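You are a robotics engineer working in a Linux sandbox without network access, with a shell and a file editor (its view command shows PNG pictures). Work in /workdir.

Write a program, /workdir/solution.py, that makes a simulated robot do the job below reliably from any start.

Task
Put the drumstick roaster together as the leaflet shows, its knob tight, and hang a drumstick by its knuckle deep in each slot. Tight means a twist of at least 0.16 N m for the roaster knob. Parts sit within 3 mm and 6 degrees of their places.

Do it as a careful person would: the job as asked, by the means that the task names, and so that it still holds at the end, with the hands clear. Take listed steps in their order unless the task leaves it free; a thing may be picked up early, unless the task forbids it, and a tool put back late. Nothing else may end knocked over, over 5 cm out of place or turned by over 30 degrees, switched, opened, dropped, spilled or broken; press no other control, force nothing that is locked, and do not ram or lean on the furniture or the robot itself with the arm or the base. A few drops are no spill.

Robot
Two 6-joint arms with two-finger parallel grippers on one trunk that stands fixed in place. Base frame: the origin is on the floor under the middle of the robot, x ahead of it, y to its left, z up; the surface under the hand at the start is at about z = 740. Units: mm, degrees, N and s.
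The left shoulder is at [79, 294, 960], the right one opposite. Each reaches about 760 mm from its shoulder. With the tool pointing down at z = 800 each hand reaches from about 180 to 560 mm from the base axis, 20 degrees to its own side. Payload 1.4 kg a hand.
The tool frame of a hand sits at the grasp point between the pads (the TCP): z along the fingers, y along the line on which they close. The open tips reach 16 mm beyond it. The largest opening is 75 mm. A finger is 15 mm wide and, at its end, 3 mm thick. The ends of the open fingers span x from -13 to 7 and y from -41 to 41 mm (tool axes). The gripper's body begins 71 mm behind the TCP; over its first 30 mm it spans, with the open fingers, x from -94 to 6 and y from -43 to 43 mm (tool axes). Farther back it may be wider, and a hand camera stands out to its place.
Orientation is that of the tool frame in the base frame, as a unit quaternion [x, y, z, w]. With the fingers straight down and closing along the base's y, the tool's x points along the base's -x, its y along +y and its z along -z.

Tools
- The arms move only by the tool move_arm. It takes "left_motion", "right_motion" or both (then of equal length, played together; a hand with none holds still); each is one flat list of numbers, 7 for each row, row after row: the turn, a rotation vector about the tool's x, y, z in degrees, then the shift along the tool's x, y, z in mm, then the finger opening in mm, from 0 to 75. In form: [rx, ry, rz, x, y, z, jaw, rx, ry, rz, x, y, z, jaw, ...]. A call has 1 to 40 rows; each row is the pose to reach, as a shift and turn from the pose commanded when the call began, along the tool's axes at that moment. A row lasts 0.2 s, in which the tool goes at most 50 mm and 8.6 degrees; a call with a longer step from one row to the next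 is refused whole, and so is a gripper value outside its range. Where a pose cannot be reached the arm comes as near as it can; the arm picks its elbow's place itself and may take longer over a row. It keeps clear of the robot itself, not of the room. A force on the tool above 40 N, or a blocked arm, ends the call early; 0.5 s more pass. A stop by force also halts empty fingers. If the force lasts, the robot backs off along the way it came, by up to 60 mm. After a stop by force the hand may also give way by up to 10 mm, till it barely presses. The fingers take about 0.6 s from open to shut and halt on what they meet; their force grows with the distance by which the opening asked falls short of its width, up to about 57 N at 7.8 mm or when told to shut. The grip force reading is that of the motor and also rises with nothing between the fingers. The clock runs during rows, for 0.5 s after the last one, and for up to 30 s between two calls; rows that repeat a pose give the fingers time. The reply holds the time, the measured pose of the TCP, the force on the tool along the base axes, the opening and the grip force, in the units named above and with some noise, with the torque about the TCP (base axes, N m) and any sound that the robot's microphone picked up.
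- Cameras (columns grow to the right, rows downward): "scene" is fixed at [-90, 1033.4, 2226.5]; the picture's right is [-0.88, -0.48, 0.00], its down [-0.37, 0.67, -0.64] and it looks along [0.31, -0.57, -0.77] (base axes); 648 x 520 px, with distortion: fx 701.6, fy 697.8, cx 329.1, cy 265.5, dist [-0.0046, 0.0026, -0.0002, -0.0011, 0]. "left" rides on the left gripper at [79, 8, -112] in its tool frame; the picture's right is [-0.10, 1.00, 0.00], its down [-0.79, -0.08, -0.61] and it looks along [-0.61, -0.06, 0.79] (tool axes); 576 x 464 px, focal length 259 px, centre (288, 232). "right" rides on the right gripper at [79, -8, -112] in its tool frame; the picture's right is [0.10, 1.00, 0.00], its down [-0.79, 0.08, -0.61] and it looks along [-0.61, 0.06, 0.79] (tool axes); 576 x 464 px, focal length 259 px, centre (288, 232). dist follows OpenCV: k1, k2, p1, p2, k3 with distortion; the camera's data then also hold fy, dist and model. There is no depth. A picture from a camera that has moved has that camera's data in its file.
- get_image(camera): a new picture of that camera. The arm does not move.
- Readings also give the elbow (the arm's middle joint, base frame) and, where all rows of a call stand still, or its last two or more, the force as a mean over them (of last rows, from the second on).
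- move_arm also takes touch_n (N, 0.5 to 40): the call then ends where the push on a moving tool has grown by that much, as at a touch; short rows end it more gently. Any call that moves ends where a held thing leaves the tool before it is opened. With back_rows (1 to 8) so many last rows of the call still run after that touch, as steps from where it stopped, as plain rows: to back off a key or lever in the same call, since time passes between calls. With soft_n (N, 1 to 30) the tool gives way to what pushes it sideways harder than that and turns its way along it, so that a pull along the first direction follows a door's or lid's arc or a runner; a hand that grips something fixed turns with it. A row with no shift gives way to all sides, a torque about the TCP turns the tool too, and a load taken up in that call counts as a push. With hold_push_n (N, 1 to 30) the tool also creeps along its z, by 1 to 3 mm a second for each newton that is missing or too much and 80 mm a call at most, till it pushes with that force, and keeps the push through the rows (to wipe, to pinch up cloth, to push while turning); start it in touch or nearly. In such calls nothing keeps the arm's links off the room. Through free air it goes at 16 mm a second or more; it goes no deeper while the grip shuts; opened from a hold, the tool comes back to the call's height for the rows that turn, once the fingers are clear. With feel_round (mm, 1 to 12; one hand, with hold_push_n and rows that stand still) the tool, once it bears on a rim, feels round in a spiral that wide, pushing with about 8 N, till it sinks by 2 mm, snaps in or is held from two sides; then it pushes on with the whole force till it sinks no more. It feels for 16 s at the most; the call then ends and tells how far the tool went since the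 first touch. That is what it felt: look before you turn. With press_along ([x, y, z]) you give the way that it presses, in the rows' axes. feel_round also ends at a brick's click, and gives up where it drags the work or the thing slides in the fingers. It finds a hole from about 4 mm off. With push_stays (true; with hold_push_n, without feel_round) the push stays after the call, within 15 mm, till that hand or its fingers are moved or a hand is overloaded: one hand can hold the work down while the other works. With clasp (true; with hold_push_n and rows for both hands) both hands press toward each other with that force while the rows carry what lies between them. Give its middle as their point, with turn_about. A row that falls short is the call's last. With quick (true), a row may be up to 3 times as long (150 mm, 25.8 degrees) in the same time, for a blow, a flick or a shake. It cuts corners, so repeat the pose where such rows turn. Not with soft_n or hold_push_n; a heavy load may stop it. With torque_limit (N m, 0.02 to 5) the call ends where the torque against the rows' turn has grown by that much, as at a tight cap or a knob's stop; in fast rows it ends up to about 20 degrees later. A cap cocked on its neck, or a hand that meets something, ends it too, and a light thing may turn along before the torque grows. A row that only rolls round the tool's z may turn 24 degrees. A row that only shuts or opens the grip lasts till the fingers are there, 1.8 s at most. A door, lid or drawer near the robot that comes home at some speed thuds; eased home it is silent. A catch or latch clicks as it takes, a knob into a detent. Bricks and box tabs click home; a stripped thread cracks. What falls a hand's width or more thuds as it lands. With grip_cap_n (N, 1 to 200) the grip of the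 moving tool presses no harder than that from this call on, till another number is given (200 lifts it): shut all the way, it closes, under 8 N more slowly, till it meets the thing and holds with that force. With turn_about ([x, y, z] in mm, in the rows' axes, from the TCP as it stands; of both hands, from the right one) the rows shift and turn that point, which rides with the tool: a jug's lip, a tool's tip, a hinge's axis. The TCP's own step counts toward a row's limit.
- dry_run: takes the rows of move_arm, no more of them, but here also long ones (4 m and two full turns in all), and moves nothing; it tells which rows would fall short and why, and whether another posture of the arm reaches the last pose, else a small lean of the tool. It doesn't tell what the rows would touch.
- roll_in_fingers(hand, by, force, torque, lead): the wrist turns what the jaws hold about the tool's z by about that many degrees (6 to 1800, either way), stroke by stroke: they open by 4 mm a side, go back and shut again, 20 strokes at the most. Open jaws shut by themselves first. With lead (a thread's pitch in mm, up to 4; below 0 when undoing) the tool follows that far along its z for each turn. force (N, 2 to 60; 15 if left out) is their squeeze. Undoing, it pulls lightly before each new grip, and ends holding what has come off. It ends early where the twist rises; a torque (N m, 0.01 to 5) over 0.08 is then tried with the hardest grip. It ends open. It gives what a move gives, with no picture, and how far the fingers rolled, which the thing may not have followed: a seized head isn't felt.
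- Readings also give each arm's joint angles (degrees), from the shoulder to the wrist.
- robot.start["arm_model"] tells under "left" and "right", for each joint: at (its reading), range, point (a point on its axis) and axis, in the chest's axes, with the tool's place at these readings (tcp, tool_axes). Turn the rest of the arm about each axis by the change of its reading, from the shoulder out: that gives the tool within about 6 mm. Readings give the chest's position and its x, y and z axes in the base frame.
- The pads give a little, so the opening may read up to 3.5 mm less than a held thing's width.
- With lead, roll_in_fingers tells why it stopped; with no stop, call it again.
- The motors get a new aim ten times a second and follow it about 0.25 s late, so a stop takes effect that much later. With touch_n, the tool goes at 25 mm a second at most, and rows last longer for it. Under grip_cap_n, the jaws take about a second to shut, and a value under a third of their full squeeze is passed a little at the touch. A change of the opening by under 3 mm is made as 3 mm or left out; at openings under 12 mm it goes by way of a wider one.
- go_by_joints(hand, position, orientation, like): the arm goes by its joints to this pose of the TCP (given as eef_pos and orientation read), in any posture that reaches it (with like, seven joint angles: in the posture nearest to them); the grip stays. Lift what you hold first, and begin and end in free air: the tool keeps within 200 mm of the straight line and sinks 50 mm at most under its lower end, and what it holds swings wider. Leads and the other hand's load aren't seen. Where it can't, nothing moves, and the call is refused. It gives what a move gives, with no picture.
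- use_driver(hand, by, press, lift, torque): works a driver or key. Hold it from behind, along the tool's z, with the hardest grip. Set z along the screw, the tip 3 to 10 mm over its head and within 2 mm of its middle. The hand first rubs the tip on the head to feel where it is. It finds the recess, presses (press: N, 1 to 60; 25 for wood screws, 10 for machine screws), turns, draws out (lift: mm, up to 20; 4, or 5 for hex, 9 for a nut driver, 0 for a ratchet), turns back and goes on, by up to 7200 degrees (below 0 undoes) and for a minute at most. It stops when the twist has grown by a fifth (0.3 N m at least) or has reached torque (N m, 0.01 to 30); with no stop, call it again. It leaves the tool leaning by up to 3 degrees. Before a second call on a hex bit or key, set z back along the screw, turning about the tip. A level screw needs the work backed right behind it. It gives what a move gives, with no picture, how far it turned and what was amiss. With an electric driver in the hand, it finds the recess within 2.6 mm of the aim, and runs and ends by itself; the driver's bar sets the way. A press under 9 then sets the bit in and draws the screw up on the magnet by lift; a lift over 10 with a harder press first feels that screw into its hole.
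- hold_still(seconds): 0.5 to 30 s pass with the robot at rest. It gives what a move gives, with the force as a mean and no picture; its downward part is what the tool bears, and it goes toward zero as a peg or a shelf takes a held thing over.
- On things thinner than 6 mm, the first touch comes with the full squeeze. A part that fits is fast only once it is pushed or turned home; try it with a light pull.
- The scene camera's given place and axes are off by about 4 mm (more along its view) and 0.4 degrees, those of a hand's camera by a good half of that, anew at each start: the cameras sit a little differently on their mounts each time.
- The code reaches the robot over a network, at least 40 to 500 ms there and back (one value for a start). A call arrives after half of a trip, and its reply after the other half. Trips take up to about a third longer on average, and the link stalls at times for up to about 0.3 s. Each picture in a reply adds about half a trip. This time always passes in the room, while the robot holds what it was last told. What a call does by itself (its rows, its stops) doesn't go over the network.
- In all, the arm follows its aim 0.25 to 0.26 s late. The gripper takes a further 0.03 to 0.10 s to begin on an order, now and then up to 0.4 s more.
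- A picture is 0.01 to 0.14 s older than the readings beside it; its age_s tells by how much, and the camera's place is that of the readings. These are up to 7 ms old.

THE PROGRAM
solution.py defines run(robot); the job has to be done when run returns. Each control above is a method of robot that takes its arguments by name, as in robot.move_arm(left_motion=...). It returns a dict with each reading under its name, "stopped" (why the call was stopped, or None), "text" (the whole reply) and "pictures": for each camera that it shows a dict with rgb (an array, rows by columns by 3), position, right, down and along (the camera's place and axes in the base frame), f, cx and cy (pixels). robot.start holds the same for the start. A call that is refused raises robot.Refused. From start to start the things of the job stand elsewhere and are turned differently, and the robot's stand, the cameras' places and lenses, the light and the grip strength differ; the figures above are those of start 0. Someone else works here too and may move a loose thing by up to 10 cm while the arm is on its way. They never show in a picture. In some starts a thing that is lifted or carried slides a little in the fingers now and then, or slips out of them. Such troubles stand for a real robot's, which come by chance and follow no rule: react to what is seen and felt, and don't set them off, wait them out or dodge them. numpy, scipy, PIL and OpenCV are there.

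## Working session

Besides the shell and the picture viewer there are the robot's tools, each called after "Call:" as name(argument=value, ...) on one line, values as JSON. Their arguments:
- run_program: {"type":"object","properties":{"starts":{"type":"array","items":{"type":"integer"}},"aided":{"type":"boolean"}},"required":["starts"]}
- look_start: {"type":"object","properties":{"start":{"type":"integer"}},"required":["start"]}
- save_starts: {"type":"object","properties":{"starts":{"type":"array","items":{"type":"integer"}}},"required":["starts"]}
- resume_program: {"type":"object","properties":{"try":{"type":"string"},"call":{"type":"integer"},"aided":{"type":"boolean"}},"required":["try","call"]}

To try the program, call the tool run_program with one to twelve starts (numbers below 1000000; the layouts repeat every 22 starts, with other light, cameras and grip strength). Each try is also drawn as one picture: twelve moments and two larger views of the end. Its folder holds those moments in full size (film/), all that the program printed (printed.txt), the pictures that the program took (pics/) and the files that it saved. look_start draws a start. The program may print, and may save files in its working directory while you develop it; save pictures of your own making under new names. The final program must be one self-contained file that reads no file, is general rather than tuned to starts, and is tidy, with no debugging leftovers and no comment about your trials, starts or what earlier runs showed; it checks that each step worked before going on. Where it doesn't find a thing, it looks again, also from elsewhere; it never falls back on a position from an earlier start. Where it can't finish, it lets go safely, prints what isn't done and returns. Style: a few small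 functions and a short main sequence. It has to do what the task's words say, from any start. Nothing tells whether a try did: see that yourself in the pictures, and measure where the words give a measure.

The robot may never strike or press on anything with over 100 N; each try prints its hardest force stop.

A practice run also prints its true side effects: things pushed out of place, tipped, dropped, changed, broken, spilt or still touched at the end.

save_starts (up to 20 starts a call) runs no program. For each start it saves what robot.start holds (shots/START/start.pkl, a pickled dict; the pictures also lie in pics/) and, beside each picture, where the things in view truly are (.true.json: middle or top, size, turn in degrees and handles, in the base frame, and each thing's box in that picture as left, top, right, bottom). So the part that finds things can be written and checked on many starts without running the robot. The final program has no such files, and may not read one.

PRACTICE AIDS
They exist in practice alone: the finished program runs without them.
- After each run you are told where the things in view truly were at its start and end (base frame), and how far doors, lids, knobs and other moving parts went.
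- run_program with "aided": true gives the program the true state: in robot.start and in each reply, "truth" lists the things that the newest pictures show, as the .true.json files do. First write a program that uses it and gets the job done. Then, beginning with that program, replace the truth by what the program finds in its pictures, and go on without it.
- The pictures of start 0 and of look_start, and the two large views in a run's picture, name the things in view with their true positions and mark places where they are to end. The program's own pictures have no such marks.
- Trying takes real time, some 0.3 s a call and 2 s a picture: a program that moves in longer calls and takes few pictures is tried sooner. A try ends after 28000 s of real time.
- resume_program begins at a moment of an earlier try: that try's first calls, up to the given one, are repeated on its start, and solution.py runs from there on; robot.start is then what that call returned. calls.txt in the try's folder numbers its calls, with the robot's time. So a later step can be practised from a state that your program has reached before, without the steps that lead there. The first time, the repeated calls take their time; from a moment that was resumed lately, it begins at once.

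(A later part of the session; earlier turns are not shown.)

```bash
cd /workdir; cat src/a_base.py src/b_shapes.py src/c_parts.py
```

```text
"""Put the drumstick roaster together and hang a drumstick in each of its slots.

The arms first calibrate themselves on their own pictures. Parts are then found
by fitting their shapes to the edges in the pictures of the hand cameras.
Units: mm, degrees, N. A pose is a 4 x 4 matrix in the base frame.
"""
import contextlib
import functools
import itertools

import cv2
import numpy as np
from scipy.linalg import block_diag
from scipy.ndimage import gaussian_filter1d, maximum_filter
from scipy.sparse import coo_matrix
from scipy.sparse.csgraph import connected_components, dijkstra
from scipy.spatial import ConvexHull
from scipy.spatial.transform import Rotation

TABLE = 740.0
UP = np.array([0.0, 0.0, 1.0])
RAD = np.pi / 180
CROSS = np.cross(np.eye(3), np.eye(3)[:, None]).reshape(3, 9)
norm = np.linalg.norm


class Trouble(Exception):
    """A step did not work."""


# ---------------------------------------------------------------- geometry

def turn(vector):
    """The matrices of rotation vectors."""
    cross = cross_matrix(np.asarray(vector, float) * RAD)
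    angle = norm(vector, axis=-1)[..., None, None] / 180
    return np.eye(3) + np.sinc(angle) * cross + 0.5 * np.sinc(angle / 2) ** 2 * cross @ cross


def spin(angle):
    return turn(np.multiply.outer(angle, UP))


def turn_vector(matrix):
    return Rotation.from_matrix(matrix[..., :3, :3]).as_rotvec() / RAD


def pose(place=(0, 0, 0), axes=np.eye(3)):
    matrix = np.zeros(np.broadcast_shapes(np.shape(place)[:-1], np.shape(axes)[:-2]) + (4, 4))
    matrix[..., :3, :3], matrix[..., :3, 3], matrix[..., 3, 3] = axes, place, 1
    return matrix


def inverse(matrix):
    return np.linalg.inv(matrix)


def apply(matrix, points):
    shift = matrix[..., None, :3, 3] if matrix.ndim > 2 else matrix[:3, 3]
    return np.asarray(points, float) @ matrix[..., :3, :3].swapaxes(-1, -2) + shift


def moved(matrix, shift=(0, 0, 0), rotation=(0, 0, 0)):
    """The pose shifted, and turned about its own origin, along the base axes."""
    return pose(matrix[..., :3, 3] + shift, turn(rotation) @ matrix[..., :3, :3])


def difference(first, second):
    """The shift and turn that `moved` needs to bring the first pose to the second."""
    return np.r_[second[:3, 3] - first[:3, 3], turn_vector(second[:3, :3] @ first[:3, :3].T)]


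def between(first, second, shares):
    """The poses at these shares of the straight way from one pose to another."""
    steps = np.multiply.outer(shares, difference(first, second))
    return moved(first, steps[..., :3], steps[..., 3:])


def unit(vectors):
    return vectors / np.maximum(norm(vectors, axis=-1, keepdims=True), 1e-9)


def heading(vector):
    return np.arctan2(vector[1], vector[0]) / RAD


def level(angle):
    """The level unit vector with this heading."""
    angle = np.asarray(angle) * RAD
    return np.stack([np.cos(angle), np.sin(angle), 0 * angle], -1)


def wrap(angle, period=360):
    return (angle + period / 2) % period - period / 2


def tilt(matrix):
    return np.arccos(np.clip(matrix[2, 2], -1, 1)) / RAD


def aim(pitch, yaw, roll=0):
    """Tool axes: fingers down, raised by `pitch` toward the heading `yaw`, rolled about them."""
    return spin(yaw) @ turn(np.multiply.outer(180 - pitch, (0, 1, 0))) @ spin(roll)


def cross_matrix(vectors):
    return (vectors @ CROSS).reshape(vectors.shape + (3,))


# ---------------------------------------------------------------- shapes

class Outline:
    """A closed polygon with a table of signed distances."""
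    CELL = 0.25

    def __init__(self, corners):
        self.corners = np.array(corners, float)
        self.low = self.corners.min(0) - 12
        self.last = ((self.corners.max(0) + 12 - self.low) / self.CELL).astype(int)
        mask = np.zeros(self.last[::-1] + 1, np.uint8)
        cv2.fillPoly(mask, [np.int32((self.corners - self.low) / self.CELL * 16)], 1, shift=4)
        outside, inside = (cv2.distanceTransform(m, cv2.DIST_L2, 0) for m in (1 - mask, mask))
        self.table = (outside - np.maximum(inside - 1, 0)) * self.CELL
        self.sides = np.roll(self.corners, -1, 0) - self.corners
        self.sharp = (unit(self.sides) * unit(np.roll(self.sides, 1, 0))).sum(1) < 0.85

    def distance(self, flat):
        cells = (flat - self.low) / self.CELL
        near = np.clip(cells, 0, self.last)
        index = (near + 0.5).astype(int)
        value, beyond = self.table[index[:, 1], index[:, 0]], norm(cells - near, axis=1) * self.CELL
        return np.where(beyond > 0, np.hypot(value, beyond), value)


def line_samples(start, end, spacing):
    count = max(1, round(norm(end - start) / spacing))
    points = start + np.outer((np.arange(count) + 0.5) / count, end - start)
    return np.hstack([points, np.tile(unit(end - start), (count, 1))])


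class Turned(Outline):
    """A solid of revolution about z; its outline is given as (radius, z)."""

    def solid_distance(self, points):
        return self.distance(np.c_[np.hypot(points[:, 0], points[:, 1]), points[:, 2]])

    def edges(self, eye, spacing):
        """Rows of point and direction: the rims, and the outline as seen from the eye."""
        for (radius, z), sharp, *sides in zip(self.corners, self.sharp, np.roll(self.sides, 1, 0), self.sides):
            out = level(np.linspace(0, 360, max(10, int(6.3 * radius / spacing)), endpoint=False))
            before, after = (side[1] * (out @ eye - radius) - side[0] * (eye[2] - z) for side in sides)
            out = out[(sharp | (before * after < 0)) & (radius > 0)]
            yield np.hstack([radius * out + z * UP, out[:, [1, 0, 2]] * (-1, 1, 0)])
        for start, side in zip(self.corners, self.sides):
            if abs(side[1]) < 1.5 or min(start[0], start[0] + side[0]) <= 0:
                continue
            cosine = (start[0] + (eye[2] - start[1]) * side[0] / side[1]) / max(norm(eye[:2]), 1e-6)
            for sign in (-1, 1) if abs(cosine) < 1 else ():
                out = level(heading(eye) + sign * np.arccos(cosine) / RAD)
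                yield line_samples(*(r * out + z * UP for r, z in (start, start + side)), spacing)


class Prism(Outline):
    """An outline in x and y, drawn out between two heights."""

    def __init__(self, corners, bottom, top):
        super().__init__(corners)
        self.bottom, self.top = bottom, top

    def solid_distance(self, points):
        flat = self.distance(points[:, :2])
        high = np.maximum(self.bottom - points[:, 2], points[:, 2] - self.top)
        return np.where((flat > 0) & (high > 0), np.hypot(flat, high), np.maximum(flat, high))

    def edges(self, eye, spacing):
        for start, side, sharp in zip(self.corners, self.sides, self.sharp):
            for z in (self.bottom, self.top):
                yield line_samples(np.r_[start, z], np.r_[start + side, z], spacing)
            if sharp and self.top - self.bottom > 6:
                yield line_samples(np.r_[start, self.bottom], np.r_[start, self.top], spacing)


class Frame(Prism):
    """Four walls round a square or oblong hole."""

    def __init__(self, outer, inner, bottom, top, ratio=1):
        super().__init__(square(outer, outer * ratio), bottom, top)
        self.hole = Prism(square(inner, inner * ratio), bottom, top)

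    def distance(self, flat):
        return np.maximum(super().distance(flat), -self.hole.distance(flat))

    def edges(self, eye, spacing):
        yield from super().edges(eye, spacing)
        yield from self.hole.edges(eye, spacing)


class Hull:
    """The convex hull of some corners; `lines` pairs the corners that edges join."""

    def __init__(self, corners, lines=()):
        self.corners, self.lines = np.array(corners, float), lines
        self.planes = np.unique(ConvexHull(self.corners).equations.round(4), axis=0)

    def solid_distance(self, points):
        return (points @ self.planes[:, :3].T + self.planes[:, 3]).max(1)

    def edges(self, eye, spacing):
        for first, second in self.lines:
            yield line_samples(self.corners[first], self.corners[second], spacing)


def square(size, depth=None, x=0):
    return np.array([(-1, -1), (1, -1), (1, 1), (-1, 1)]) * (size / 2, (depth or size) / 2) + (x, 0)


def block(low, high):
    return Hull(list(itertools.product(*zip(low, high))))


class Shape:
    """The solids of one thing, within a cylinder of this radius between two heights."""

    def __init__(self, name, radius, height, *solids, bottom=0, mass=0):
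        self.name, self.radius, self.height, self.solids, self.mass = name, radius, height, solids, mass
        self.middle, self.templates = UP * (height + bottom) / 2, {}
        self.reach = np.hypot(radius, (height - bottom) / 2)

    def distance(self, points):
        return np.min([solid.solid_distance(points) for solid in self.solids], axis=0)

    def skin(self):
        """Points all over the surface."""
        eyes = 1e4 * level(np.arange(0, 360, 45))
        points = np.vstack([e[:, :3] for eye in eyes for solid in self.solids for e in solid.edges(eye, 6)])
        return points[np.unique(np.floor(points / 7), axis=0, return_index=True)[1]]


class Body:
    """A shape at a pose."""

    def __init__(self, shape, where):
        self.shape, self.pose, self.support = shape, where, 0

    @property
    def place(self):
        return self.pose[:3, 3]

    @property
    def middle(self):
        return apply(self.pose, self.shape.middle)

    def distance(self, points):
        return self.shape.distance((points - self.place) @ self.pose[:3, :3])

    def edges(self, eye, spacing):
        local = apply(inverse(self.pose), eye)
        rows = np.vstack([e for solid in self.shape.solids for e in solid.edges(local, spacing)])
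        return apply(self.pose, rows[:, :3]), rows[:, 3:] @ self.pose[:3, :3].T


def in_sight(points, eye, bodies):
    """Which points the eye sees past the bodies."""
    length = norm(eye - points, axis=1)
    rays, seen = unit(eye - points), np.ones(len(points), bool)
    for body in bodies:
        along = ((body.middle - points) * rays).sum(1)
        aside = norm(points + rays * np.clip(along, 0, length)[:, None] - body.middle, axis=1)
        live = np.flatnonzero(seen & (aside < body.shape.reach))
        gone = np.maximum(along[live] - body.shape.reach, 0.8)
        while len(live):
            gap = body.distance(points[live] + rays[live] * gone[:, None])
            seen[live[gap < -0.3]] = False
            gone = gone + np.maximum(gap, np.minimum(0.6 + 0.05 * gone, 2))
            more = (gap >= -0.3) & (gone < np.minimum(along[live] + body.shape.reach, length[live]))
            live, gone = live[more], gone[more]
    return seen


# ---------------------------------------------------------------- the things of the job

SLOTS = 8


def wheel_outline():
    half = [(59.7, 7.5), (81.3, 7.5), (86.2, 11.8), (84.1, 22.5)]
    slot = [(x, -y) for x, y in half[::-1]] + half + [87 * level(22.5)[:2]]
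    return np.vstack([np.array(slot) @ turn(UP * 45 * k)[:2, :2].T for k in range(8)])


PAN = Shape("roaster pan", 130, 36,
            Turned([(-9, 0), (98, 0), (105, 20), (100, 20), (93, 4), (-9, 4)]),
            Prism(square(24, 42, 116), 14, 19), Prism(square(24, 42, -116), 14, 19), Frame(27.2, 19.2, 4, 35))
POST = Shape("roaster post", 17, 181, Prism(square(14.85), 0, 164.2),
             Turned([(-9, 28.2), (17, 28.2), (17, 32), (-9, 32)]),
             Turned([(-9, 160), (3.4, 160), (3.4, 181), (-9, 181)]), mass=0.27)
CUP = Shape("smoke cup", 28, 32, Turned(
    [(11.5, 0), (28, 0), (28, 32), (24.9, 32), (24.9, 4), (14.9, 4), (14.9, 23.5), (11.5, 23.5)]), mass=0.12)
LID = Shape("smoke cup lid", 29, 21, Turned(
    [(11.5, 0), (24.6, 0), (24.6, 6.5), (29, 6.5), (29, 9), (17, 9), (17, 21), (11.5, 21)]), mass=0.06)
TUBE = Shape("spacer tube", 15.5, 70, Turned([(11.55, 0), (15.45, 0), (15.45, 70), (11.55, 70)]), mass=0.1)
WHEEL = Shape("slotted wheel", 87, 18, Prism(wheel_outline(), 0, 4), Frame(31.7, 16.3, 4, 18), mass=0.45)
KNOB = Shape("roaster knob", 19, 26, Turned(
    [(-9, 0), (12.7, 0), (12.7, 8.2), (18.6, 8.2), (18.7, 20), (14.5, 23.2), (9, 25.3), (4, 26), (-9, 26)]), mass=0.02)
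DRUMSTICK = Shape("drumstick", 22.5, 122, Turned(
    [(-9, 0), (4, 0.3), (12, 3), (17.2, 9), (21, 18), (22.3, 28), (22.3, 38), (19.3, 52), (14, 66), (8.9, 78), (6.7, 86),
     (6, 100), (6.9, 102.2), (9.8, 105), (11.6, 108.4), (11.9, 112), (10.8, 115.8), (8.5, 118.8), (5, 121), (-9, 122)]), mass=0.1)
HOLDER = Shape("post holder", 64, 38, Prism(square(90), 0, 8), Frame(42.7, 19.5, 8, 38))
REST = Shape("wheel rest", 57, 12, Turned([(-9, 0), (55, 0), (55, 11), (-9, 11)]))
TRAY = Shape("tray", 209, 12, Frame(300, 290, 0, 12, 290 / 300))
LEAFLET = Shape("leaflet", 225, 260, Hull(
    [(x, y, z) for y in (-200, 200) for x, z in ((-98, 0), (58, 260), (100, 0))], [(0, 1), (3, 4), (0, 3), (1, 4)]))
TRUNK = Body(Shape("trunk", 600, 900, block((-200, -500, 0), (150, 500, 170)), block((-200, -130, 0), (120, 130, 900))),
             pose(TABLE * UP))

# Cuts through a finger from its tip back: z, its thickness, and the x of its edge away from the camera.
FINGER = np.array([(14.1, 2.2, -6.8), (-0.4, 5.3, -17.9), (-15.9, 8.6, -28.5), (-34, 16.9, -39.2), (-51.4, 23.7, -52), (-66, 24, -85)])


def finger_corners(side, opening, cuts=FINGER):
    """For each cut: the finger's corners on its pad, then those on its back."""
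    return np.array([[(x, side * (opening / 2 + y), z) for y in (0, thick) for x in (6.45, far)] for z, thick, far in cuts])


def gripper(opening):
    fingers = [finger_corners(side, opening) for side in (1, -1)]
    return Shape("gripper", 130, 16, *[Hull(f[:3].reshape(-1, 3), [(2, 10), (1, 5), (5, 9)]) for f in fingers],
                 *[Hull(f[2:5].reshape(-1, 3), [(2, 6), (6, 10), (1, 5)]) for f in fingers],
                 *[Hull(f[4:].reshape(-1, 3)) for f in fingers],
                 block((-94, -50, -101), (9, 50, -60)), block((-80, -45, -200), (0, 45, -101)), bottom=-200)


def hand_balls(opening):
    """Rows of centre and radius that outline the hand with its camera, in the tool's frame."""
    heights = np.r_[15.5, 10:-70:-9]
    cuts = np.c_[heights, *[np.interp(-heights, -FINGER[:, 0], FINGER[:, k]) for k in (1, 2)]]
    corners = np.array([finger_corners(side, opening, cuts) for side in (1, -1)]).reshape(-1, 2, 3)
    fingers = np.linspace(corners[:, 0], corners[:, 1], 4).reshape(-1, 3)
    rail = np.array(list(itertools.product(np.linspace(-86, -2, 6), np.linspace(-40, 40, 5), (-75, -93), [8])))
    rest = [(-44, 0, -125, 36), (-44, 0, -165, 36), (85, 0, -120, 23), (15, 0, -135, 14), (35, 0, -130, 14), (55, 0, -125, 14)]
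    return np.vstack([np.c_[fingers, np.zeros(len(fingers))], rail, rest])


COARSE_HAND = np.array([(-5, 0, -12, 52), (-42, 0, -75, 75), (-44, 0, -150, 45), (75, 0, -120, 35), (20, 0, -130, 20)])
```

```bash
cd /workdir; cat src/d_kin.py src/e_view.py src/f_fit.py
```

```text
# ---------------------------------------------------------------- kinematics

# From each joint to the next and on to the TCP, with the upper arm upright and the rest stretched ahead.
LINKS = np.array([(20, 0, 0), (0, 0, 264), (245, 0, 60), (74, 0, 0), (0, 0, 0), (166.3, 0, -44)])
JOINT_AXES = [2, 1, 1, 1, 2, 0]
TOOL_AXES = np.array([(0, 0, 1), (0, 1, 0), (-1, 0, 0)])
LIMITS = np.array([(-120, 120), (-88, 118), (-69, 85), (-88, 88), (-88, 88), (-118, 118)])
LINK_MASSES = np.array([1.4, 1.0, 0.45, 0.4, 0.65])
# What makes an arm differ from its readings, as (mean, spread): the joints' zeros, their
# give per N m, their play under gravity, and the shift and turn of the camera on its mount.
ARM_ERRORS = np.array([(0, 1.5), (0, 0.5), (0, 0.5), (0, 2.5), (0, 2), (0, 3),
                       (0, 0.001), (0.05, 0.02), (0.05, 0.03), (0.45, 0.3), (0.7, 0.4), (0.5, 0.1),
                       (0, 0.001), (0, 0.02), (0, 0.02), (0.1, 0.05), (0.1, 0.1), (0.25, 0.15),
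                       (0, 1.9), (0, 1.9), (0, 1.9), (0, 0.2), (0, 0.2), (0, 0.2)])
SWING_PLAY = 0.13


def picture_pose(picture):
    axes = np.c_[picture["right"], picture["down"], picture["along"]]
    return pose(picture["position"], Rotation.from_matrix(axes).as_matrix())


def read_pose(reply, side):
    return pose(reply[side + "_eef_pos"], Rotation.from_quat(reply[side + "_orientation"]).as_matrix())


def joint_room(angles):
    """How far the joints are from the nearest limit; below zero where the pose is out of reach."""
    return np.minimum(angles - LIMITS[:, 0], LIMITS[:, 1] - angles).min(-1)


class Chain:
    """An arm's joints: where its readings put the tool, and where the tool truly is."""

    def __init__(self, start, side):
        chest = pose(start["chest position"], np.array(start["chest axes"]).T)
        first, second = apply(chest, start["arm_model"][side]["point"][:2])
        self.base = np.r_[first[:2], second[2]]
        self.mount = inverse(read_pose(start, side)) @ picture_pose(start["pictures"][side])
        self.errors, self.spreads = ARM_ERRORS.T.copy()
        self.expected, self.frame = self.errors.copy(), np.eye(4)

    def forward(self, angles):
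        """The tool's pose, and a point and the direction of each joint's axis."""
        axes, points, directions = np.eye(3), [self.base + 0 * angles[..., :3]], []
        for k, (link, axis) in enumerate(zip(LINKS, JOINT_AXES)):
            axes = axes @ turn(angles[..., k, None] * np.eye(3)[axis])
            directions.append(axes[..., axis])
            points.append(points[-1] + axes @ link)
        points, directions = np.stack(points, -2), np.stack(directions, -2) @ self.frame[:3, :3].T
        return self.frame @ pose(points[..., 6, :], axes @ TOOL_AXES), apply(self.frame, points[..., :6, :]), directions

    def as_read(self, angles):
        return inverse(self.frame) @ self.forward(angles)[0]

    def from_read(self, tool):
        return self.solve(self.frame @ tool)

    def solve(self, tool):
        """The joint angles for poses of the tool; beyond their limits where it is out of reach."""
        tool = inverse(self.frame) @ tool
        axes = tool[..., :3, :3] @ TOOL_AXES.T
        wrist = tool[..., :3, 3] - axes @ LINKS[5] - self.base
        swing = np.arctan2(wrist[..., 1], wrist[..., 0])
        rest = turn(-swing[..., None] / RAD * UP) @ axes
        pitch = np.arctan2(-rest[..., 2, 0], rest[..., 0, 0])
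        out = np.hypot(wrist[..., 0], wrist[..., 1]) - LINKS[0, 0] - LINKS[3, 0] * np.cos(pitch)
        up = wrist[..., 2] + LINKS[3, 0] * np.sin(pitch)
        upper, fore = norm(LINKS[1:3], axis=1)
        cosine = (out ** 2 + up ** 2 - upper ** 2 - fore ** 2) / (2 * upper * fore)
        fold = np.arccos(np.clip(cosine, -1, 1))
        shoulder = np.arctan2(out, up) - np.arctan2(fore * np.sin(fold), upper + fore * np.cos(fold))
        elbow = fold - np.arctan2(LINKS[2, 0], LINKS[2, 2])
        return np.stack([swing, shoulder, elbow, pitch - shoulder - elbow, np.arcsin(np.clip(rest[..., 1, 0], -1, 1)),
                         np.arctan2(-rest[..., 1, 2], rest[..., 1, 1])], -1) / RAD

    def slopes(self, angles, point):
        """How a point on the tool shifts, and the tool turns, with each joint."""
        _, points, axes = self.forward(angles)
        return np.hstack([np.cross(axes, point - points) * RAD, axes]).T

    def error_terms(self, angles, load):
        """What each joint's zero, give and play get multiplied by, with `load` kg in the hand."""
        tool, points, axes = self.forward(angles)
        centres = [points[1:3].mean(0), points[2:4].mean(0), points[4], apply(tool, (-44, 0, -131))]
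        centres, masses = np.array(centres + [apply(tool, (-40, 0, -80)), tool[:3, 3]]), np.r_[LINK_MASSES, load]
        carried = np.triu(np.ones((6, 6)), -1) * masses
        moments = carried @ centres - carried.sum(1)[:, None] * points
        torques = (np.cross(moments, -UP) * axes).sum(1) * 9.81e-3
        return np.array([np.ones(6), torques, np.tanh(torques / 0.05)])

    def bend(self, angles, load):
        """By how much the true joint angles exceed the read ones."""
        return (self.errors[:18].reshape(3, 6) * self.error_terms(angles, load)).sum(0)

    def camera(self, tool):
        return tool @ self.mount @ pose(self.errors[18:21], turn(self.errors[21:]))


# ---------------------------------------------------------------- pictures

TINTS = np.float32([(1, 0), (-1, -1), (0, 1)])


class View:
    """A hand camera's picture and the pose that it was taken from."""

    def __init__(self, picture, chain, angles, swing, opening, load=0):
        self.rgb, self.focal = picture["rgb"], picture["f"]
        self.centre = np.array([picture["cx"], picture["cy"]]) - 0.5
        self.chain, self.angles, self.load, self.gripper = chain, angles, load, gripper(opening)
        self.slack = np.r_[-SWING_PLAY * swing, np.zeros(5)]
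        self.spread = VIEW_SPREAD
        self.from_readings()

    def from_readings(self):
        self.true_angles = self.angles + self.chain.bend(self.angles, self.load) + self.slack
        self.pose = self.chain.camera(self.chain.forward(self.true_angles)[0])

    @property
    def eye(self):
        return self.pose[:3, 3]

    @property
    def hand(self):
        return Body(self.gripper, self.pose @ inverse(self.chain.camera(np.eye(4))))

    def project(self, points):
        local = (points - self.eye) @ self.pose[:3, :3]
        return local[..., :2] / np.maximum(local[..., 2:], 1e-3) * self.focal + self.centre

    def rays(self, pixels):
        return unit(np.c_[(pixels - self.centre) / self.focal, np.ones(len(pixels))]) @ self.pose[:3, :3].T

    def slopes(self, points):
        """How the points' pixels change as the points move."""
        local = (points - self.eye) @ self.pose[:3, :3]
        flat = np.concatenate([np.tile(np.eye(2), (len(local), 1, 1)), -local[:, :2, None] / local[:, 2:, None]], 2)
        return flat @ self.pose[:3, :3].T * (self.focal / local[:, 2, None, None])

    def inside(self, pixels, margin=3):
        return ((pixels > margin) & (pixels < np.array(self.rgb.shape[1::-1]) - 1 - margin)).all(-1)

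    def free_mask(self):
        """The pixels that the hand doesn't cover."""
        mask, hand = np.ones(self.rgb.shape[:2], np.uint8), self.hand
        for solid in hand.shape.solids:
            corners = apply(hand.pose, np.maximum(solid.corners, (-999, -999, -140)))
            cv2.fillConvexPoly(mask, cv2.convexHull(np.int32(np.clip(self.project(corners), -4000, 4000))), 0)
        return cv2.erode(mask, np.ones((9, 9)), borderValue=0)

    def logs(self):
        return cv2.GaussianBlur(np.log(self.rgb.astype(np.float32) + 14), (0, 0), 0.6)

    def table_tint(self):
        tints = self.logs[::2, ::2] @ TINTS
        green = (tints < -0.1).all(2) & (abs(tints[..., 0] - tints[..., 1]) < 0.25)
        return np.float32(np.median(tints[green], axis=0) if green.sum() > 500 else (-0.3, -0.3))

    def tints(self, logs):
        """The redness and blueness of colours, as compared with the green table."""
        return np.moveaxis(logs @ TINTS - self.table_tint, -1, 0)

    def field(self):
        """For each pixel: its edge's strength along the doubled direction, whether it is free, stands out, and is meat."""
        channels = self.logs @ np.float32([(1 / 3, 0.35, 0.2), (1 / 3, -0.35, 0.2), (1 / 3, 0, -0.4)])
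        dx, dy = (cv2.Sobel(channels, cv2.CV_32F, k, 1 - k, scale=1 / 8) for k in (1, 0))
        xx, yy, xy = (cv2.GaussianBlur((a * b).sum(2), (0, 0), 1.2) for a, b in ((dx, dx), (dy, dy), (dx, dy)))
        free, power = self.free_mask(), xx + yy + 0.025 ** 2
        red, blue = self.tints(cv2.GaussianBlur(self.logs, (0, 0), 1))
        odd = cv2.dilate(np.uint8((red > 0.15) | (power > 0.04 ** 2)), np.ones((7, 7)))
        meat = (red > 0.45) & (red - blue > 0.4)
        return np.float32(np.dstack([(xx - yy) / power, 2 * xy / power, 1 + 0 * xx, odd, meat]) * free[..., None])


def lookup(image, pixels):
    """The image's values at pixels of any layout."""
    flat = np.float32(pixels).reshape(-1, 2)
    padded = np.resize(flat, (len(flat) // 1024 + 1, 1024, 2))
    values = cv2.remap(image, padded, None, cv2.INTER_LINEAR, borderMode=cv2.BORDER_REPLICATE)
    return values.reshape(-1, *image.shape[2:])[:len(flat)].reshape(pixels.shape[:-1] + image.shape[2:])


def twist_slopes(slopes, arms):
    """Slopes by a point's shift, widened to slopes by a shift and turn about a centre `arms` away."""
    return np.concatenate([slopes, -slopes @ cross_matrix(arms) * RAD], -1)


# ---------------------------------------------------------------- self-calibration

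def find_features(view):
    sift = cv2.SIFT_create(contrastThreshold=0.012, enable_precise_upscale=True)
    keys, words = sift.detectAndCompute(cv2.cvtColor(view.rgb, cv2.COLOR_RGB2GRAY), view.free_mask())
    pixels = np.array([key.pt for key in keys]).reshape(-1, 2)
    words = np.zeros((0, 128), np.float32) if words is None else words
    return pixels, np.sqrt(words / words.sum(1, keepdims=True)), np.array([key.size for key in keys])


def match_features(views, features, tolerance):
    """Index pairs of features that look alike and whose rays pass within the tolerance (radians)."""
    firsts = np.cumsum([0] + [len(f[0]) for f in features])
    for i, j in itertools.combinations(range(len(views)), 2):
        if norm(views[i].eye - views[j].eye) < 15 or min(len(features[k][0]) for k in (i, j)) < 10:
            continue
        rays, others = (views[k].rays(features[k][0]) for k in (i, j))
        apart = abs(unit(np.cross(rays, views[j].eye - views[i].eye)) @ others.T)
        alike = features[i][1] @ features[j][1].T * (apart < max(tolerance, 0.03))
        rows, best = np.arange(len(rays)), alike.argmax(1)
        second, first = np.partition(alike, -2, axis=1)[:, -2:].T
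        good = (alike.argmax(0)[best] == rows) & (1 - first < 0.55 * (1 - second)) & (first > 0.9)
        rows = rows[good & (apart[rows, best] < tolerance)]
        if tolerance > 0.03 and len(rows) > 10:
            flat = [(features[k][0][r] - views[k].centre) / views[k].focal for k, r in ((i, rows), (j, best[rows]))]
            agree = cv2.findEssentialMat(*flat, np.eye(3), cv2.RANSAC, 0.999, 1 / views[i].focal)[1]
            rows = rows[:0] if agree is None else rows[agree.ravel() > 0]
        if len(rows) > 10:
            yield np.c_[firsts[i] + rows, firsts[j] + best[rows]]


def find_landmarks(views, features, tolerance):
    """Points seen in several views: their places, and view, point, pixel and spread of each sighting."""
    pairs = np.vstack([np.zeros((0, 2), int), *match_features(views, features, tolerance)])
    view = np.repeat(np.arange(len(views)), [len(f[0]) for f in features])
    pixels, sizes = (np.concatenate([f[k] for f in features]) for k in (0, 2))
    point = connected_components(coo_matrix((np.ones(len(pairs)), pairs.T), (len(view),) * 2), False)[1]
    eyes = np.array([v.eye for v in views])[view]
    rays = np.vstack([v.rays(f[0]) for v, f in zip(views, features)])
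    across = np.eye(3) - rays[:, :, None] * rays[:, None]
    places = np.linalg.solve(sum_by(point, across) + 1e-9 * np.eye(3), sum_by(point, across @ eyes[:, :, None]))[..., 0]
    depth = ((places[point] - eyes) * rays).sum(1)
    astray = (depth < 150) | (norm(unit(places[point] - eyes) - rays, axis=1) > 2 * tolerance)
    good = (np.bincount(point) >= 3) & (np.bincount(point, astray) == 0)
    keep = good[point]
    return places[good], view[keep], np.cumsum(good)[point[keep]] - 1, pixels[keep], 0.2 + 0.04 * sizes[keep]


def sum_by(index, values, count=None):
    sums = np.zeros((count or index.max() + 1,) + values.shape[1:])
    np.add.at(sums, index, values)
    return sums


def camera_slopes(view):
    """How the camera shifts and turns with each of the arm's errors."""
    by_joint = view.chain.slopes(view.true_angles, view.eye)
    terms = view.chain.error_terms(view.angles, view.load)
    return np.hstack([by_joint * term for term in terms] + [block_diag(*[view.pose[:3, :3]] * 2)])


def adjust(views, chains, landmarks, blur):
    """Bundle adjustment of the arms' errors, a small own error of each view, and the landmarks."""
    places, view, point, pixels, spread = landmarks
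    count, size = len(views), len(ARM_ERRORS)
    spreads = np.concatenate([chain.spreads for chain in chains] + [view.spread for view in views])
    own = np.zeros((count, 6))
    for step in range(10):
        gaps, slopes = np.zeros((len(view), 2, 1)), np.zeros((len(view), 2, 6))
        mixing = np.hstack([np.zeros((6 * count, size * len(chains))), np.eye(6 * count)])
        for k, v in enumerate(views):
            v.from_readings()
            v.pose, seen, first = moved(v.pose, own[k, :3], own[k, 3:]), places[point[view == k]], size * chains.index(v.chain)
            gaps[view == k, :, 0] = v.project(seen) - pixels[view == k]
            slopes[view == k] = -twist_slopes(v.slopes(seen), seen - v.eye)
            mixing[6 * k:6 * k + 6, first:first + size] = camera_slopes(v)
        scale = 2 * spread + blur * 0.5 ** step
        weighted = slopes.transpose(0, 2, 1) / (spread ** 2 * (1 + (gaps ** 2).sum((1, 2)) / scale ** 2))[:, None, None]
        blocks, pulls = weighted @ slopes, weighted @ gaps
        loose = np.linalg.inv(sum_by(point, blocks[:, :3, :3]) + 1e-7 * np.eye(3))
        links = sum_by(point * count + view, -blocks[:, :, :3], len(places) * count).reshape(len(places), -1, 3)
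        point_pulls = sum_by(point, -pulls[:, :3])
        stiff = block_diag(*sum_by(view, blocks, count)) - np.tensordot(links @ loose, links, ([0, 2], [0, 2]))
        pull = sum_by(view, pulls, count).ravel() - (links @ loose @ point_pulls).sum(0).ravel()
        state = np.concatenate([chain.errors - chain.expected for chain in chains] + [own.ravel()])
        change = -np.linalg.solve(mixing.T @ stiff @ mixing + np.diag(spreads ** -2.0), mixing.T @ pull + state / spreads ** 2)
        places -= (loose @ (point_pulls + (mixing @ change @ links)[..., None]))[..., 0]
        own += change[size * len(chains):].reshape(-1, 6)
        for k, chain in enumerate(chains):
            chain.errors += change[size * k:size * k + size]


def calibrate(views):
    """Work out the arms' errors from overlapping pictures; gives the landmarks."""
    features, chains = [find_features(view) for view in views], list(dict.fromkeys(v.chain for v in views))
    for tolerance in (0.15, 0.02, 0.006):
        landmarks = find_landmarks(views, features, tolerance)
        if len(landmarks[0]) < 30:
            break
        adjust(views, chains, landmarks, 100 * tolerance)
    return landmarks[0]


# ---------------------------------------------------------------- fitting shapes to pictures

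VIEW_SPREAD = np.repeat([0.5, 0.1], 3)
HUES = np.array([(0.75, 0, -0.75), (0.85, 0, -0.6), (0.9, -0.9, 0), (0.65, 0.2, -0.15)])   # how meat, and last bone, stand out
DICE = np.random.default_rng(1)


class Trace:
    """The edges that a view should show of a body, and the contrast found across each."""
    STEP = 0.5

    def __init__(self, view, body, scenery, reach):
        points, directions = body.edges(view.eye, max(1.5, 3 * norm(view.eye - body.middle) / view.focal))
        keep = view.inside(view.project(points))
        if body.shape.name != "fingers":
            keep[keep] = in_sight(points[keep], view.eye, [body, view.hand] + [b for b in scenery if b is not body])
        self.view, self.points = view, points[keep]
        self.pixels, slopes = view.project(self.points), view.slopes(self.points)
        along = unit((slopes @ directions[keep, :, None])[..., 0])
        self.normals = along[:, ::-1] * (1, -1)
        across = self.normals[:, None] @ slopes
        self.by_body = twist_slopes(across, self.points - body.place)[:, 0]
        self.by_view = -twist_slopes(across, self.points - view.eye)[:, 0]
        self.offsets = np.arange(-reach, reach + 0.1, self.STEP)
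        wider = np.arange(-reach - 0.5, reach + 0.6, self.STEP)[:, None]
        strip = self.pixels[:, None] + wider * self.normals[:, None]
        colours = sum(lookup(view.logs, strip + shift * along[:, None]) for shift in (-1.3, 0, 1.3)) / 3
        change = colours[:, 2:] - colours[:, :-2]
        if body.shape is DRUMSTICK:
            inward = np.subtract(*(body.distance(self.points + k * unit(across[:, 0])) for k in (-1.5, 1.5)))
            rises = change @ HUES.T * np.sign(inward)[:, None, None]
            rises[(self.points - body.place) @ body.pose[:3, 2] < 86, :, -1] = 0
            self.contrast, fineness = rises.max(2, initial=0), view.focal / norm(view.eye - body.middle)
            self.leeway, self.weight = max(1.1, 0.8 * fineness), min(0.2 / fineness ** 2, 1)
        else:
            off_table = maximum_filter(view.tints(colours[:, 1:-1])[0], (1, 9)) if len(colours) else 0
            self.contrast = np.hypot(change.mean(2), 0.7 * change.std(2)) * np.clip(off_table / 0.1 - 0.4, 0.1, 1)
            self.leeway, self.weight = 0.7, 1
        self.strength = self.contrast ** 2 / (self.contrast ** 2 + 0.035 ** 2)

    def nearest(self, expected, width):
        """The offset and the strength of the best edge near each expected offset."""
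        inner, rows = self.contrast[:, 1:-1], np.arange(len(self.contrast))
        peaks = (inner >= self.contrast[:, :-2]) & (inner > self.contrast[:, 2:])
        worth = peaks * np.sqrt(inner) * np.exp(-0.5 * ((self.offsets[1:-1] - expected[:, None]) / width) ** 2)
        best = worth.argmax(1) + 1
        before, top, after = (self.contrast[rows, best + k] for k in (-1, 0, 1))
        fine = np.clip((after - before) / np.maximum(4 * top - 2 * (before + after), 1e-6), -0.5, 0.5)
        return self.offsets[best] + fine * self.STEP, self.strength[rows, best] * peaks.any(1)

    def support(self):
        """For each point, how well an edge in the picture bears it out."""
        offset, strength = self.nearest(np.zeros(len(self.points)), 1)
        return strength * np.exp(-0.5 * (offset / self.leeway) ** 2)


def search(body, views, scenery, spread):
    """Move the body, within the spread (a 6 x 6 root), to where its edges meet the most contrast."""
    nearest = min(norm(v.eye - body.middle) / v.focal for v in views)
    wander = norm(spread[:3], 2) + norm(spread[3:], 2) * RAD * body.shape.reach
    traces = [Trace(v, body, scenery, int(np.clip(2.5 * wander / nearest, 4, 40))) for v in views]
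    slopes = np.vstack([t.by_body for t in traces]) @ spread / Trace.STEP
    if len(slopes) < 10:
        return
    some = DICE.permutation(len(slopes))[:400]
    strength, slopes = np.vstack([np.sqrt(t.strength * np.minimum(t.contrast / 0.15, 1)) for t in traces])[some], slopes[some]
    width, size = strength.shape[1], max(np.median(norm(slopes, axis=1)), 1)
    tries = np.vstack([np.zeros(6), DICE.normal(size=(3000, 6)) * 1.2])
    for blur in np.geomspace(max(size / 4, 1.5), 1, 5):
        table = gaussian_filter1d(strength, blur) - 0.7 * gaussian_filter1d(strength, 4 * blur + 4)
        table[:, [0, -1]] = 0
        index = np.clip(np.float32(tries) @ np.float32(slopes.T) + width / 2, 0, width - 1).astype(np.int32)
        scores = table.ravel()[index + np.arange(len(slopes)) * width].mean(1) - 0.002 * (tries ** 2).sum(1)
        best = tries[np.argsort(-scores)[:30]]
        shape = np.linalg.cholesky(np.linalg.inv(slopes.T @ slopes / len(slopes) / blur ** 2 + 4 * np.eye(6)))
        tries = np.vstack([best, np.repeat(best, 40, 0) + 0.6 * DICE.normal(size=(1200, 6)) @ shape.T])
    change = spread @ best[0]
    body.pose = moved(body.pose, change[:3], change[3:])


def refine(bodies, views, scenery, priors):
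    """Fit the bodies, and a small own error of each view, to the edges nearest to them."""
    origins, count = [v.pose for v in views], len(bodies)
    things, means = [*bodies, *views], [mean for mean, _ in priors] + origins
    trust = block_diag(*[np.linalg.inv(root @ root.T) for _, root in priors], *[np.diag(v.spread ** -2.0) for v in views])
    for widths in ((2, 1.6, 1.3), (1.2, 1, 0.9, 0.8)):
        traces, slopes = [], []
        for (i, body), (j, view) in itertools.product(enumerate(bodies), enumerate(views, count)):
            traces.append(Trace(view, body, scenery + bodies, 5))
            slopes.append(np.zeros((len(traces[-1].points), 6 * len(things))))
            slopes[-1][:, 6 * i:6 * i + 6], slopes[-1][:, 6 * j:6 * j + 6] = traces[-1].by_body, traces[-1].by_view
        state = np.concatenate([difference(mean, thing.pose) for mean, thing in zip(means, things)])
        change, stacked = np.zeros(len(state)), np.vstack(slopes)
        worth = np.concatenate([np.full(len(t.points), t.weight) for t in traces])
        for width in widths:
            offsets, strengths = np.hstack([t.nearest(s @ change, width) for t, s in zip(traces, slopes)])
            weights = worth * strengths / (1 + ((offsets - stacked @ change) / (0.5 * width)) ** 2) ** 2
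            stiffness = stacked.T * weights @ stacked + trust
            change = np.linalg.solve(stiffness, stacked.T * weights @ offsets - trust @ state)
        for thing, step in zip(things, change.reshape(-1, 6)):
            thing.pose = moved(thing.pose, step[:3], step[3:])
    for body in bodies:
        support = np.concatenate([Trace(v, body, scenery + bodies, 3).support() for v in views])
        body.support = support.sum() / (len(support) + 10)
    for view, origin in zip(views, origins):
        view.fitted, view.pose = view.pose, origin


def calibrate_mount(views):
    """Work out where a camera sits on its hand, from the fingers in its pictures."""
    chain, shifts = views[0].chain, []
    for view in views:
        hand, root = view.hand, np.diag([1.9, 1.9, 1.9, 0.1, 0.1, 0.1])
        fingers = Body(Shape("fingers", 60, 16, *hand.shape.solids[:4], bottom=-50), hand.pose)
        search(fingers, [view], [], root)
        refine([fingers], [view], [], [(hand.pose, root)])
        seen = inverse(fingers.pose) @ view.fitted
        shifts.append((inverse(chain.mount) @ seen)[:3, 3])
    chain.errors[18:21] = chain.expected[18:21] = np.median(shifts, axis=0)
    chain.spreads[18:21] = 0.4
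```

```bash
cd /workdir; cat src/g_arm.py src/h_cell.py
```

```text
# ---------------------------------------------------------------- an arm

OPEN = 75
FRICTION = np.array([0.2, 0.8, 0.6, 0.42, 0.32, 0.27])   # by how much a joint must be overcommanded to start it
DROOP = np.array([0, -0.08, -0.22, 0.08, 0.08, 0])
SOFTNESS = np.array([0.7, 0.7, 0.7, 5, 5, 5])            # how far it yields to each N m


class Arm:
    """Moves an arm to true poses, making up for its errors and for the friction in its joints."""

    def __init__(self, robot, side):
        self.robot, self.side, self.chain = robot, side, Chain(robot.start, side)
        self.outward = np.sign(self.chain.base[1])
        self.command, self.opening = read_pose(robot.start, side), OPEN
        self.droop, self.drag = DROOP, np.zeros(6)
        self.held, self.hold, self.load = None, None, 0
        self.note(robot.start)

    @property
    def angles(self):
        return self.read + self.chain.bend(self.read, self.load) - np.eye(6)[0] * SWING_PLAY * self.drag

    @property
    def tool(self):
        return self.chain.forward(self.angles)[0]

    @property
    def hand(self):
        return Body(gripper(self.width), self.tool)

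    def note(self, reply):
        self.read = self.chain.from_read(read_pose(reply, self.side))
        self.width, self.force = reply[self.side + "_grip_width"], np.array(reply[self.side + "_wrist_force"])
        self.torque = np.array(reply[self.side + "_torque"])
        if self.held:
            self.held.pose = self.tool @ self.hold

    def send(self, commands, **options):
        """Play commanded poses, one to a row, or to more rows where the step is too long."""
        pairs = list(zip([self.command, *commands], commands))
        counts = [int(max(norm(difference(*pair).reshape(2, 3), axis=1) / (49, 8.4))) + 1 for pair in pairs]
        commands = np.vstack([between(*pair, np.arange(1, count + 1) / count) for pair, count in zip(pairs, counts)])
        for first in range(0, len(commands), 40):
            steps = inverse(self.command) @ commands[first:first + 40]
            rows = np.c_[turn_vector(steps), steps[:, :3, 3], np.full(len(steps), self.opening)]
            reply = self.robot.move_arm(**{self.side + "_motion": rows.round(4).ravel().tolist()}, **options)
            self.note(reply)
            if reply["stopped"] or "out of reach" in reply["text"]:
                log('STOP', reply["stopped"], [l for l in reply["text"].split("\n") if "out of reach" in l])
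                self.anchor(bool(reply["stopped"]))
                raise Trouble(f"the {self.side} arm was stopped: {reply['stopped'] or 'out of reach'}")
            self.command = commands[first:first + 40][-1]

    def anchor(self, done):
        """Make the pose that the arm has the commanded one, after a call that ended somewhere on its way."""
        self.command = self.chain.as_read(self.read)
        if not done:
            with contextlib.suppress(self.robot.Refused):
                self.note(self.robot.go_by_joints(hand=self.side, position=self.command[:3, 3].tolist(),
                                                  orientation=Rotation.from_matrix(self.command[:3, :3]).as_quat().tolist()))

    def command_for(self, angles):
        """The joint angles to command, friction aside, for these true ones."""
        carried = self.chain.error_terms(angles, self.load)[1] - self.chain.error_terms(angles, 0)[1] if self.load else 0
        return angles - self.chain.bend(angles - self.chain.errors[:6], self.load) + self.droop - SOFTNESS * carried

    def play(self, path, **options):
        """Go through true joint angles, one set to a row."""
        commands, last = [], self.angles
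        for angles in path:
            self.drag = np.where(abs(angles - last) > 0.015, np.sign(angles - last), self.drag)
            last = np.where(abs(angles - last) > 0.015, angles, last)
            commands.append(self.command_for(angles) + (0.6 * FRICTION + np.eye(6)[0] * SWING_PLAY) * self.drag)
        self.send(self.chain.as_read(np.clip(commands + commands[-1:], *LIMITS.T)), **options)

    def shiver(self, path, sizes, **options):
        """Go through true joint angles with a shiver of these sizes, which frees the joints of their friction."""
        shiver = np.outer(sizes * (-1.0) ** np.arange(len(sizes)), FRICTION * (1, 1, -1, 1, 1, 1))
        commands = np.array([self.command_for(angles) for angles in path]) + shiver
        self.drag = np.zeros(6)
        self.send(self.chain.as_read(np.clip(commands, *LIMITS.T)), **options)

    def follow(self, corners, pace=30, **options):
        """Go by way of these joint angles, at `pace` mm a row, easing in and out."""
        corners = np.vstack([self.angles, corners])
        fine = np.vstack([np.linspace(a, b, 12, endpoint=False) for a, b in zip(corners, corners[1:])] + [corners[-1]])
        tools = self.chain.forward(fine)[0]
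        turns = norm(turn_vector(inverse(tools[:-1]) @ tools[1:]), axis=1)
        way = np.r_[0, np.cumsum(np.maximum(norm(np.diff(tools[:, :3, 3], axis=0), axis=1) / pace, turns / min(6, pace / 2)) + 1e-6)]
        count = int(way[-1] + min(way[-1], 2)) + 1
        steps = np.minimum(np.minimum(np.arange(count, 0, -1), np.arange(1, count + 1)), 3)
        marks = np.cumsum(steps) / steps.sum() * way[-1]
        self.play(np.array([np.interp(marks, way, column) for column in fine.T]).T, **options)

    def solve(self, tools):
        angles = self.chain.solve(tools)
        if np.min(joint_room(angles - self.chain.errors[:6])) < 0.5:
            raise Trouble(f"a pose is beyond the {self.side} arm's reach")
        return angles

    def slide(self, *tools, pace=12, **options):
        """Go through these poses of the tool in straight lines."""
        stops = [self.tool, *tools]
        self.follow(self.solve(np.vstack([between(a, b, np.arange(1, 7) / 6) for a, b in zip(stops, stops[1:])])), pace, **options)

    def settle(self, tool, size=4, within=(1, 2), tries=3):
        """Go to a pose nearby, till the tool is within so much of it sideways and in height."""
        angles, sizes = self.solve(tool), np.r_[np.geomspace(size, 1, int(2.3 * size)), 0]
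        if norm(difference(self.tool, tool)) > 7:
            self.slide(tool)
        for _ in range(tries):
            self.shiver([angles] * len(sizes), sizes)
            gap = difference(self.tool, tool)
            if norm(gap[:2]) < within[0] and abs(gap[2]) < within[1]:
                break
            self.droop = self.droop + 0.75 * (angles - self.angles)

    def grip(self, opening, force=200):
        self.opening = opening
        self.send(self.command[None], grip_cap_n=force)

    def look(self):
        picture = self.robot.get_image(camera=self.side)["pictures"][self.side]
        self.read = self.chain.from_read(picture_pose(picture) @ inverse(self.chain.mount))
        if self.held:
            self.held.pose = self.tool @ self.hold
        return View(picture, self.chain, self.read, self.drag[0], self.width, self.load)

    def balls(self, angles, opening=None, coarse=False):
        """Centres and radii of balls that outline the arm, for each set of joint angles."""
        tools, joints, axes = self.chain.forward(angles)
        hand = COARSE_HAND if coarse else hand_balls(self.width if opening is None else opening)
        links = np.concatenate([np.linspace(joints[:, k], joints[:, k + 1], 6, axis=1) for k in (1, 2, 3)]
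                               + [joints[:, 4:5] + 45 * axes[:, 4:5]], 1)[:, 3:]
        return np.concatenate([apply(tools, hand[:, :3]), links], 1), np.r_[hand[:, 3], np.full(links.shape[1], 42)]


# ---------------------------------------------------------------- the work place

def gaps_to(bodies, centres, radii, most=40, table=True):
    """The least gap between the balls and the bodies or the table, for each set of centres."""
    gaps = np.minimum(centres[..., 2] - TABLE * table - radii, most)
    radii = np.broadcast_to(radii, gaps.shape)
    for body in bodies:
        near = ((centres - body.middle) ** 2).sum(-1) < (body.shape.reach + most + radii) ** 2
        if near.any():
            gaps[near] = np.minimum(gaps[near], body.distance(centres[near]) - radii[near])
    return gaps.min(-1)


def shortened(way, clear):
    """The corners of a way after its first, without those that can be cut."""
    if len(way) < 2:
        return way[:0]
    skip = next(k for k in range(len(way) - 1, 0, -1) if k == 1 or clear(way[0], way[k]))
    return np.vstack([way[skip], shortened(way[skip:], clear)])


class Cell:
    """The two arms and what is known of the things around them."""

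    def __init__(self, robot):
        self.arms = self.left, self.right = Arm(robot, "left"), Arm(robot, "right")
        self.things, self.built, self.tight = [], [], False
        self.scan, self.surveys = None, 0

    def other(self, arm):
        return self.left if arm is self.right else self.right

    def all(self, shape):
        return [thing for thing in self.things if thing.shape is shape]

    def the(self, shape):
        if not self.all(shape):
            raise Trouble(f"the {shape.name} is nowhere to be seen")
        return self.all(shape)[0]

    def scenery(self, *but):
        return [thing for thing in self.things if thing not in but]

    def room(self, arm, angles, opening=None, but=()):
        """How far the arm stays from the things, for each set of joint angles."""
        return gaps_to(self.scenery(*but) + [TRUNK], *arm.balls(angles, opening))

    def apart(self, arm, angles, others=()):
        """How far the arm stays from the other one, as that stands and at these joint angles of its own."""
        other = self.other(arm)
        (centres, radii), (balls, widths) = arm.balls(angles, coarse=True), other.balls(np.array([other.angles, *others]), coarse=True)
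        return np.min([(norm(centres[:, :, None] - b, axis=-1) - radii[:, None] - widths).min((1, 2)) for b in balls], axis=0) - 15

    def clearance(self, arm, angles):
        """How far the arm, with what it carries, stays from the things and the other arm."""
        gaps, other = [self.room(arm, angles, but=[arm.held]), self.apart(arm, angles)], self.other(arm)
        if arm.held:
            skin = apply(arm.chain.forward(angles)[0] @ arm.hold, arm.held.shape.skin)
            gaps.append(gaps_to(self.scenery(arm.held) + [TRUNK, other.hand], skin, 0))
        return np.min(gaps, axis=0)

    def route(self, arm, goal, margin=18):
        """Joint angles to go by, so as to reach the goal clear of everything."""
        ends = np.array([arm.angles, goal])
        end_tools, end_gaps = arm.chain.forward(ends)[0], self.clearance(arm, ends)

        def clear(first, second):
            angles = np.linspace(first, second, int(abs(second - first).max() / 1.5) + 2)
            gone = norm(arm.chain.forward(angles)[0][:, None, :3, 3] - end_tools[:, :3, 3], axis=-1)
            return np.all(self.clearance(arm, angles) >= np.minimum(margin, (end_gaps - 1 + 0.15 * gone).min(1)))

        if clear(*ends):
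            return ends[1:]
        for count, stray in ((300, 0), (800, 4), (1600, 10)):
            shares = DICE.choice([0, 1, 0.25, 0.5, 0.75], count, p=[0.3, 0.3, 0.1, 0.2, 0.1])[:, None]
            tools = arm.chain.forward(ends[0] + shares * (ends[1] - ends[0]))[0]
            shifts = (DICE.normal(size=(count, 3)) * (60, 60, 50) + (-25, 0, 70)) * DICE.uniform(0.3, 1.8 + stray / 10, (count, 1))
            nodes = arm.chain.solve(moved(tools, shifts)) + stray * DICE.normal(size=(count, 6)) * DICE.uniform(size=(count, 1))
            nodes = nodes[joint_room(nodes - arm.chain.errors[:6]) > 3]
            nodes = np.vstack([ends, nodes[self.clearance(arm, nodes) > margin + 3]])
            costs, checked = (((nodes[:, None] - nodes) * (1.5, 1.5, 1.5, 0.7, 0.5, 0.4)) ** 2).sum(-1) + 50, set()
            for _ in range(count // 8):
                before, order = dijkstra(costs, indices=0, return_predecessors=True)[1], [1]
                while before[order[0]] >= 0:
                    order.insert(0, before[order[0]])
                if order[0] != 0:
                    break
                for a, b in zip(order, order[1:]):
                    if (a, b) not in checked and not clear(nodes[a], nodes[b]):
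                        costs[a, b] = costs[b, a] = 0
                        break
                    checked.add((a, b))
                else:
                    return shortened(nodes[order], clear)
        raise Trouble(f"there is no clear way for the {arm.side} arm")

    def go(self, arm, tool, pace=30):
        """Bring the tool to a pose; the other arm makes way if need be."""
        goal, other = arm.solve(tool), self.other(arm)
        if not other.held and self.apart(arm, np.linspace(arm.angles, goal, 10)[1:]).min() < 15:
            other.follow(self.route(other, other.solve(parked(other))))
        arm.follow(self.route(arm, goal), pace)


def station(arm, swing, radius, height, pitch, yaw=0, roll=0):
    """A pose of the tool about the arm's shoulder; angles count outward."""
    swing, yaw, roll = arm.outward * np.array([swing, yaw, roll])
    return pose(arm.chain.base * (1, 1, 0) + radius * level(swing) + (TABLE + height) * UP, aim(pitch, swing + yaw, roll))


def parked(arm):
    return station(arm, 40, 300, 260, 20)
```

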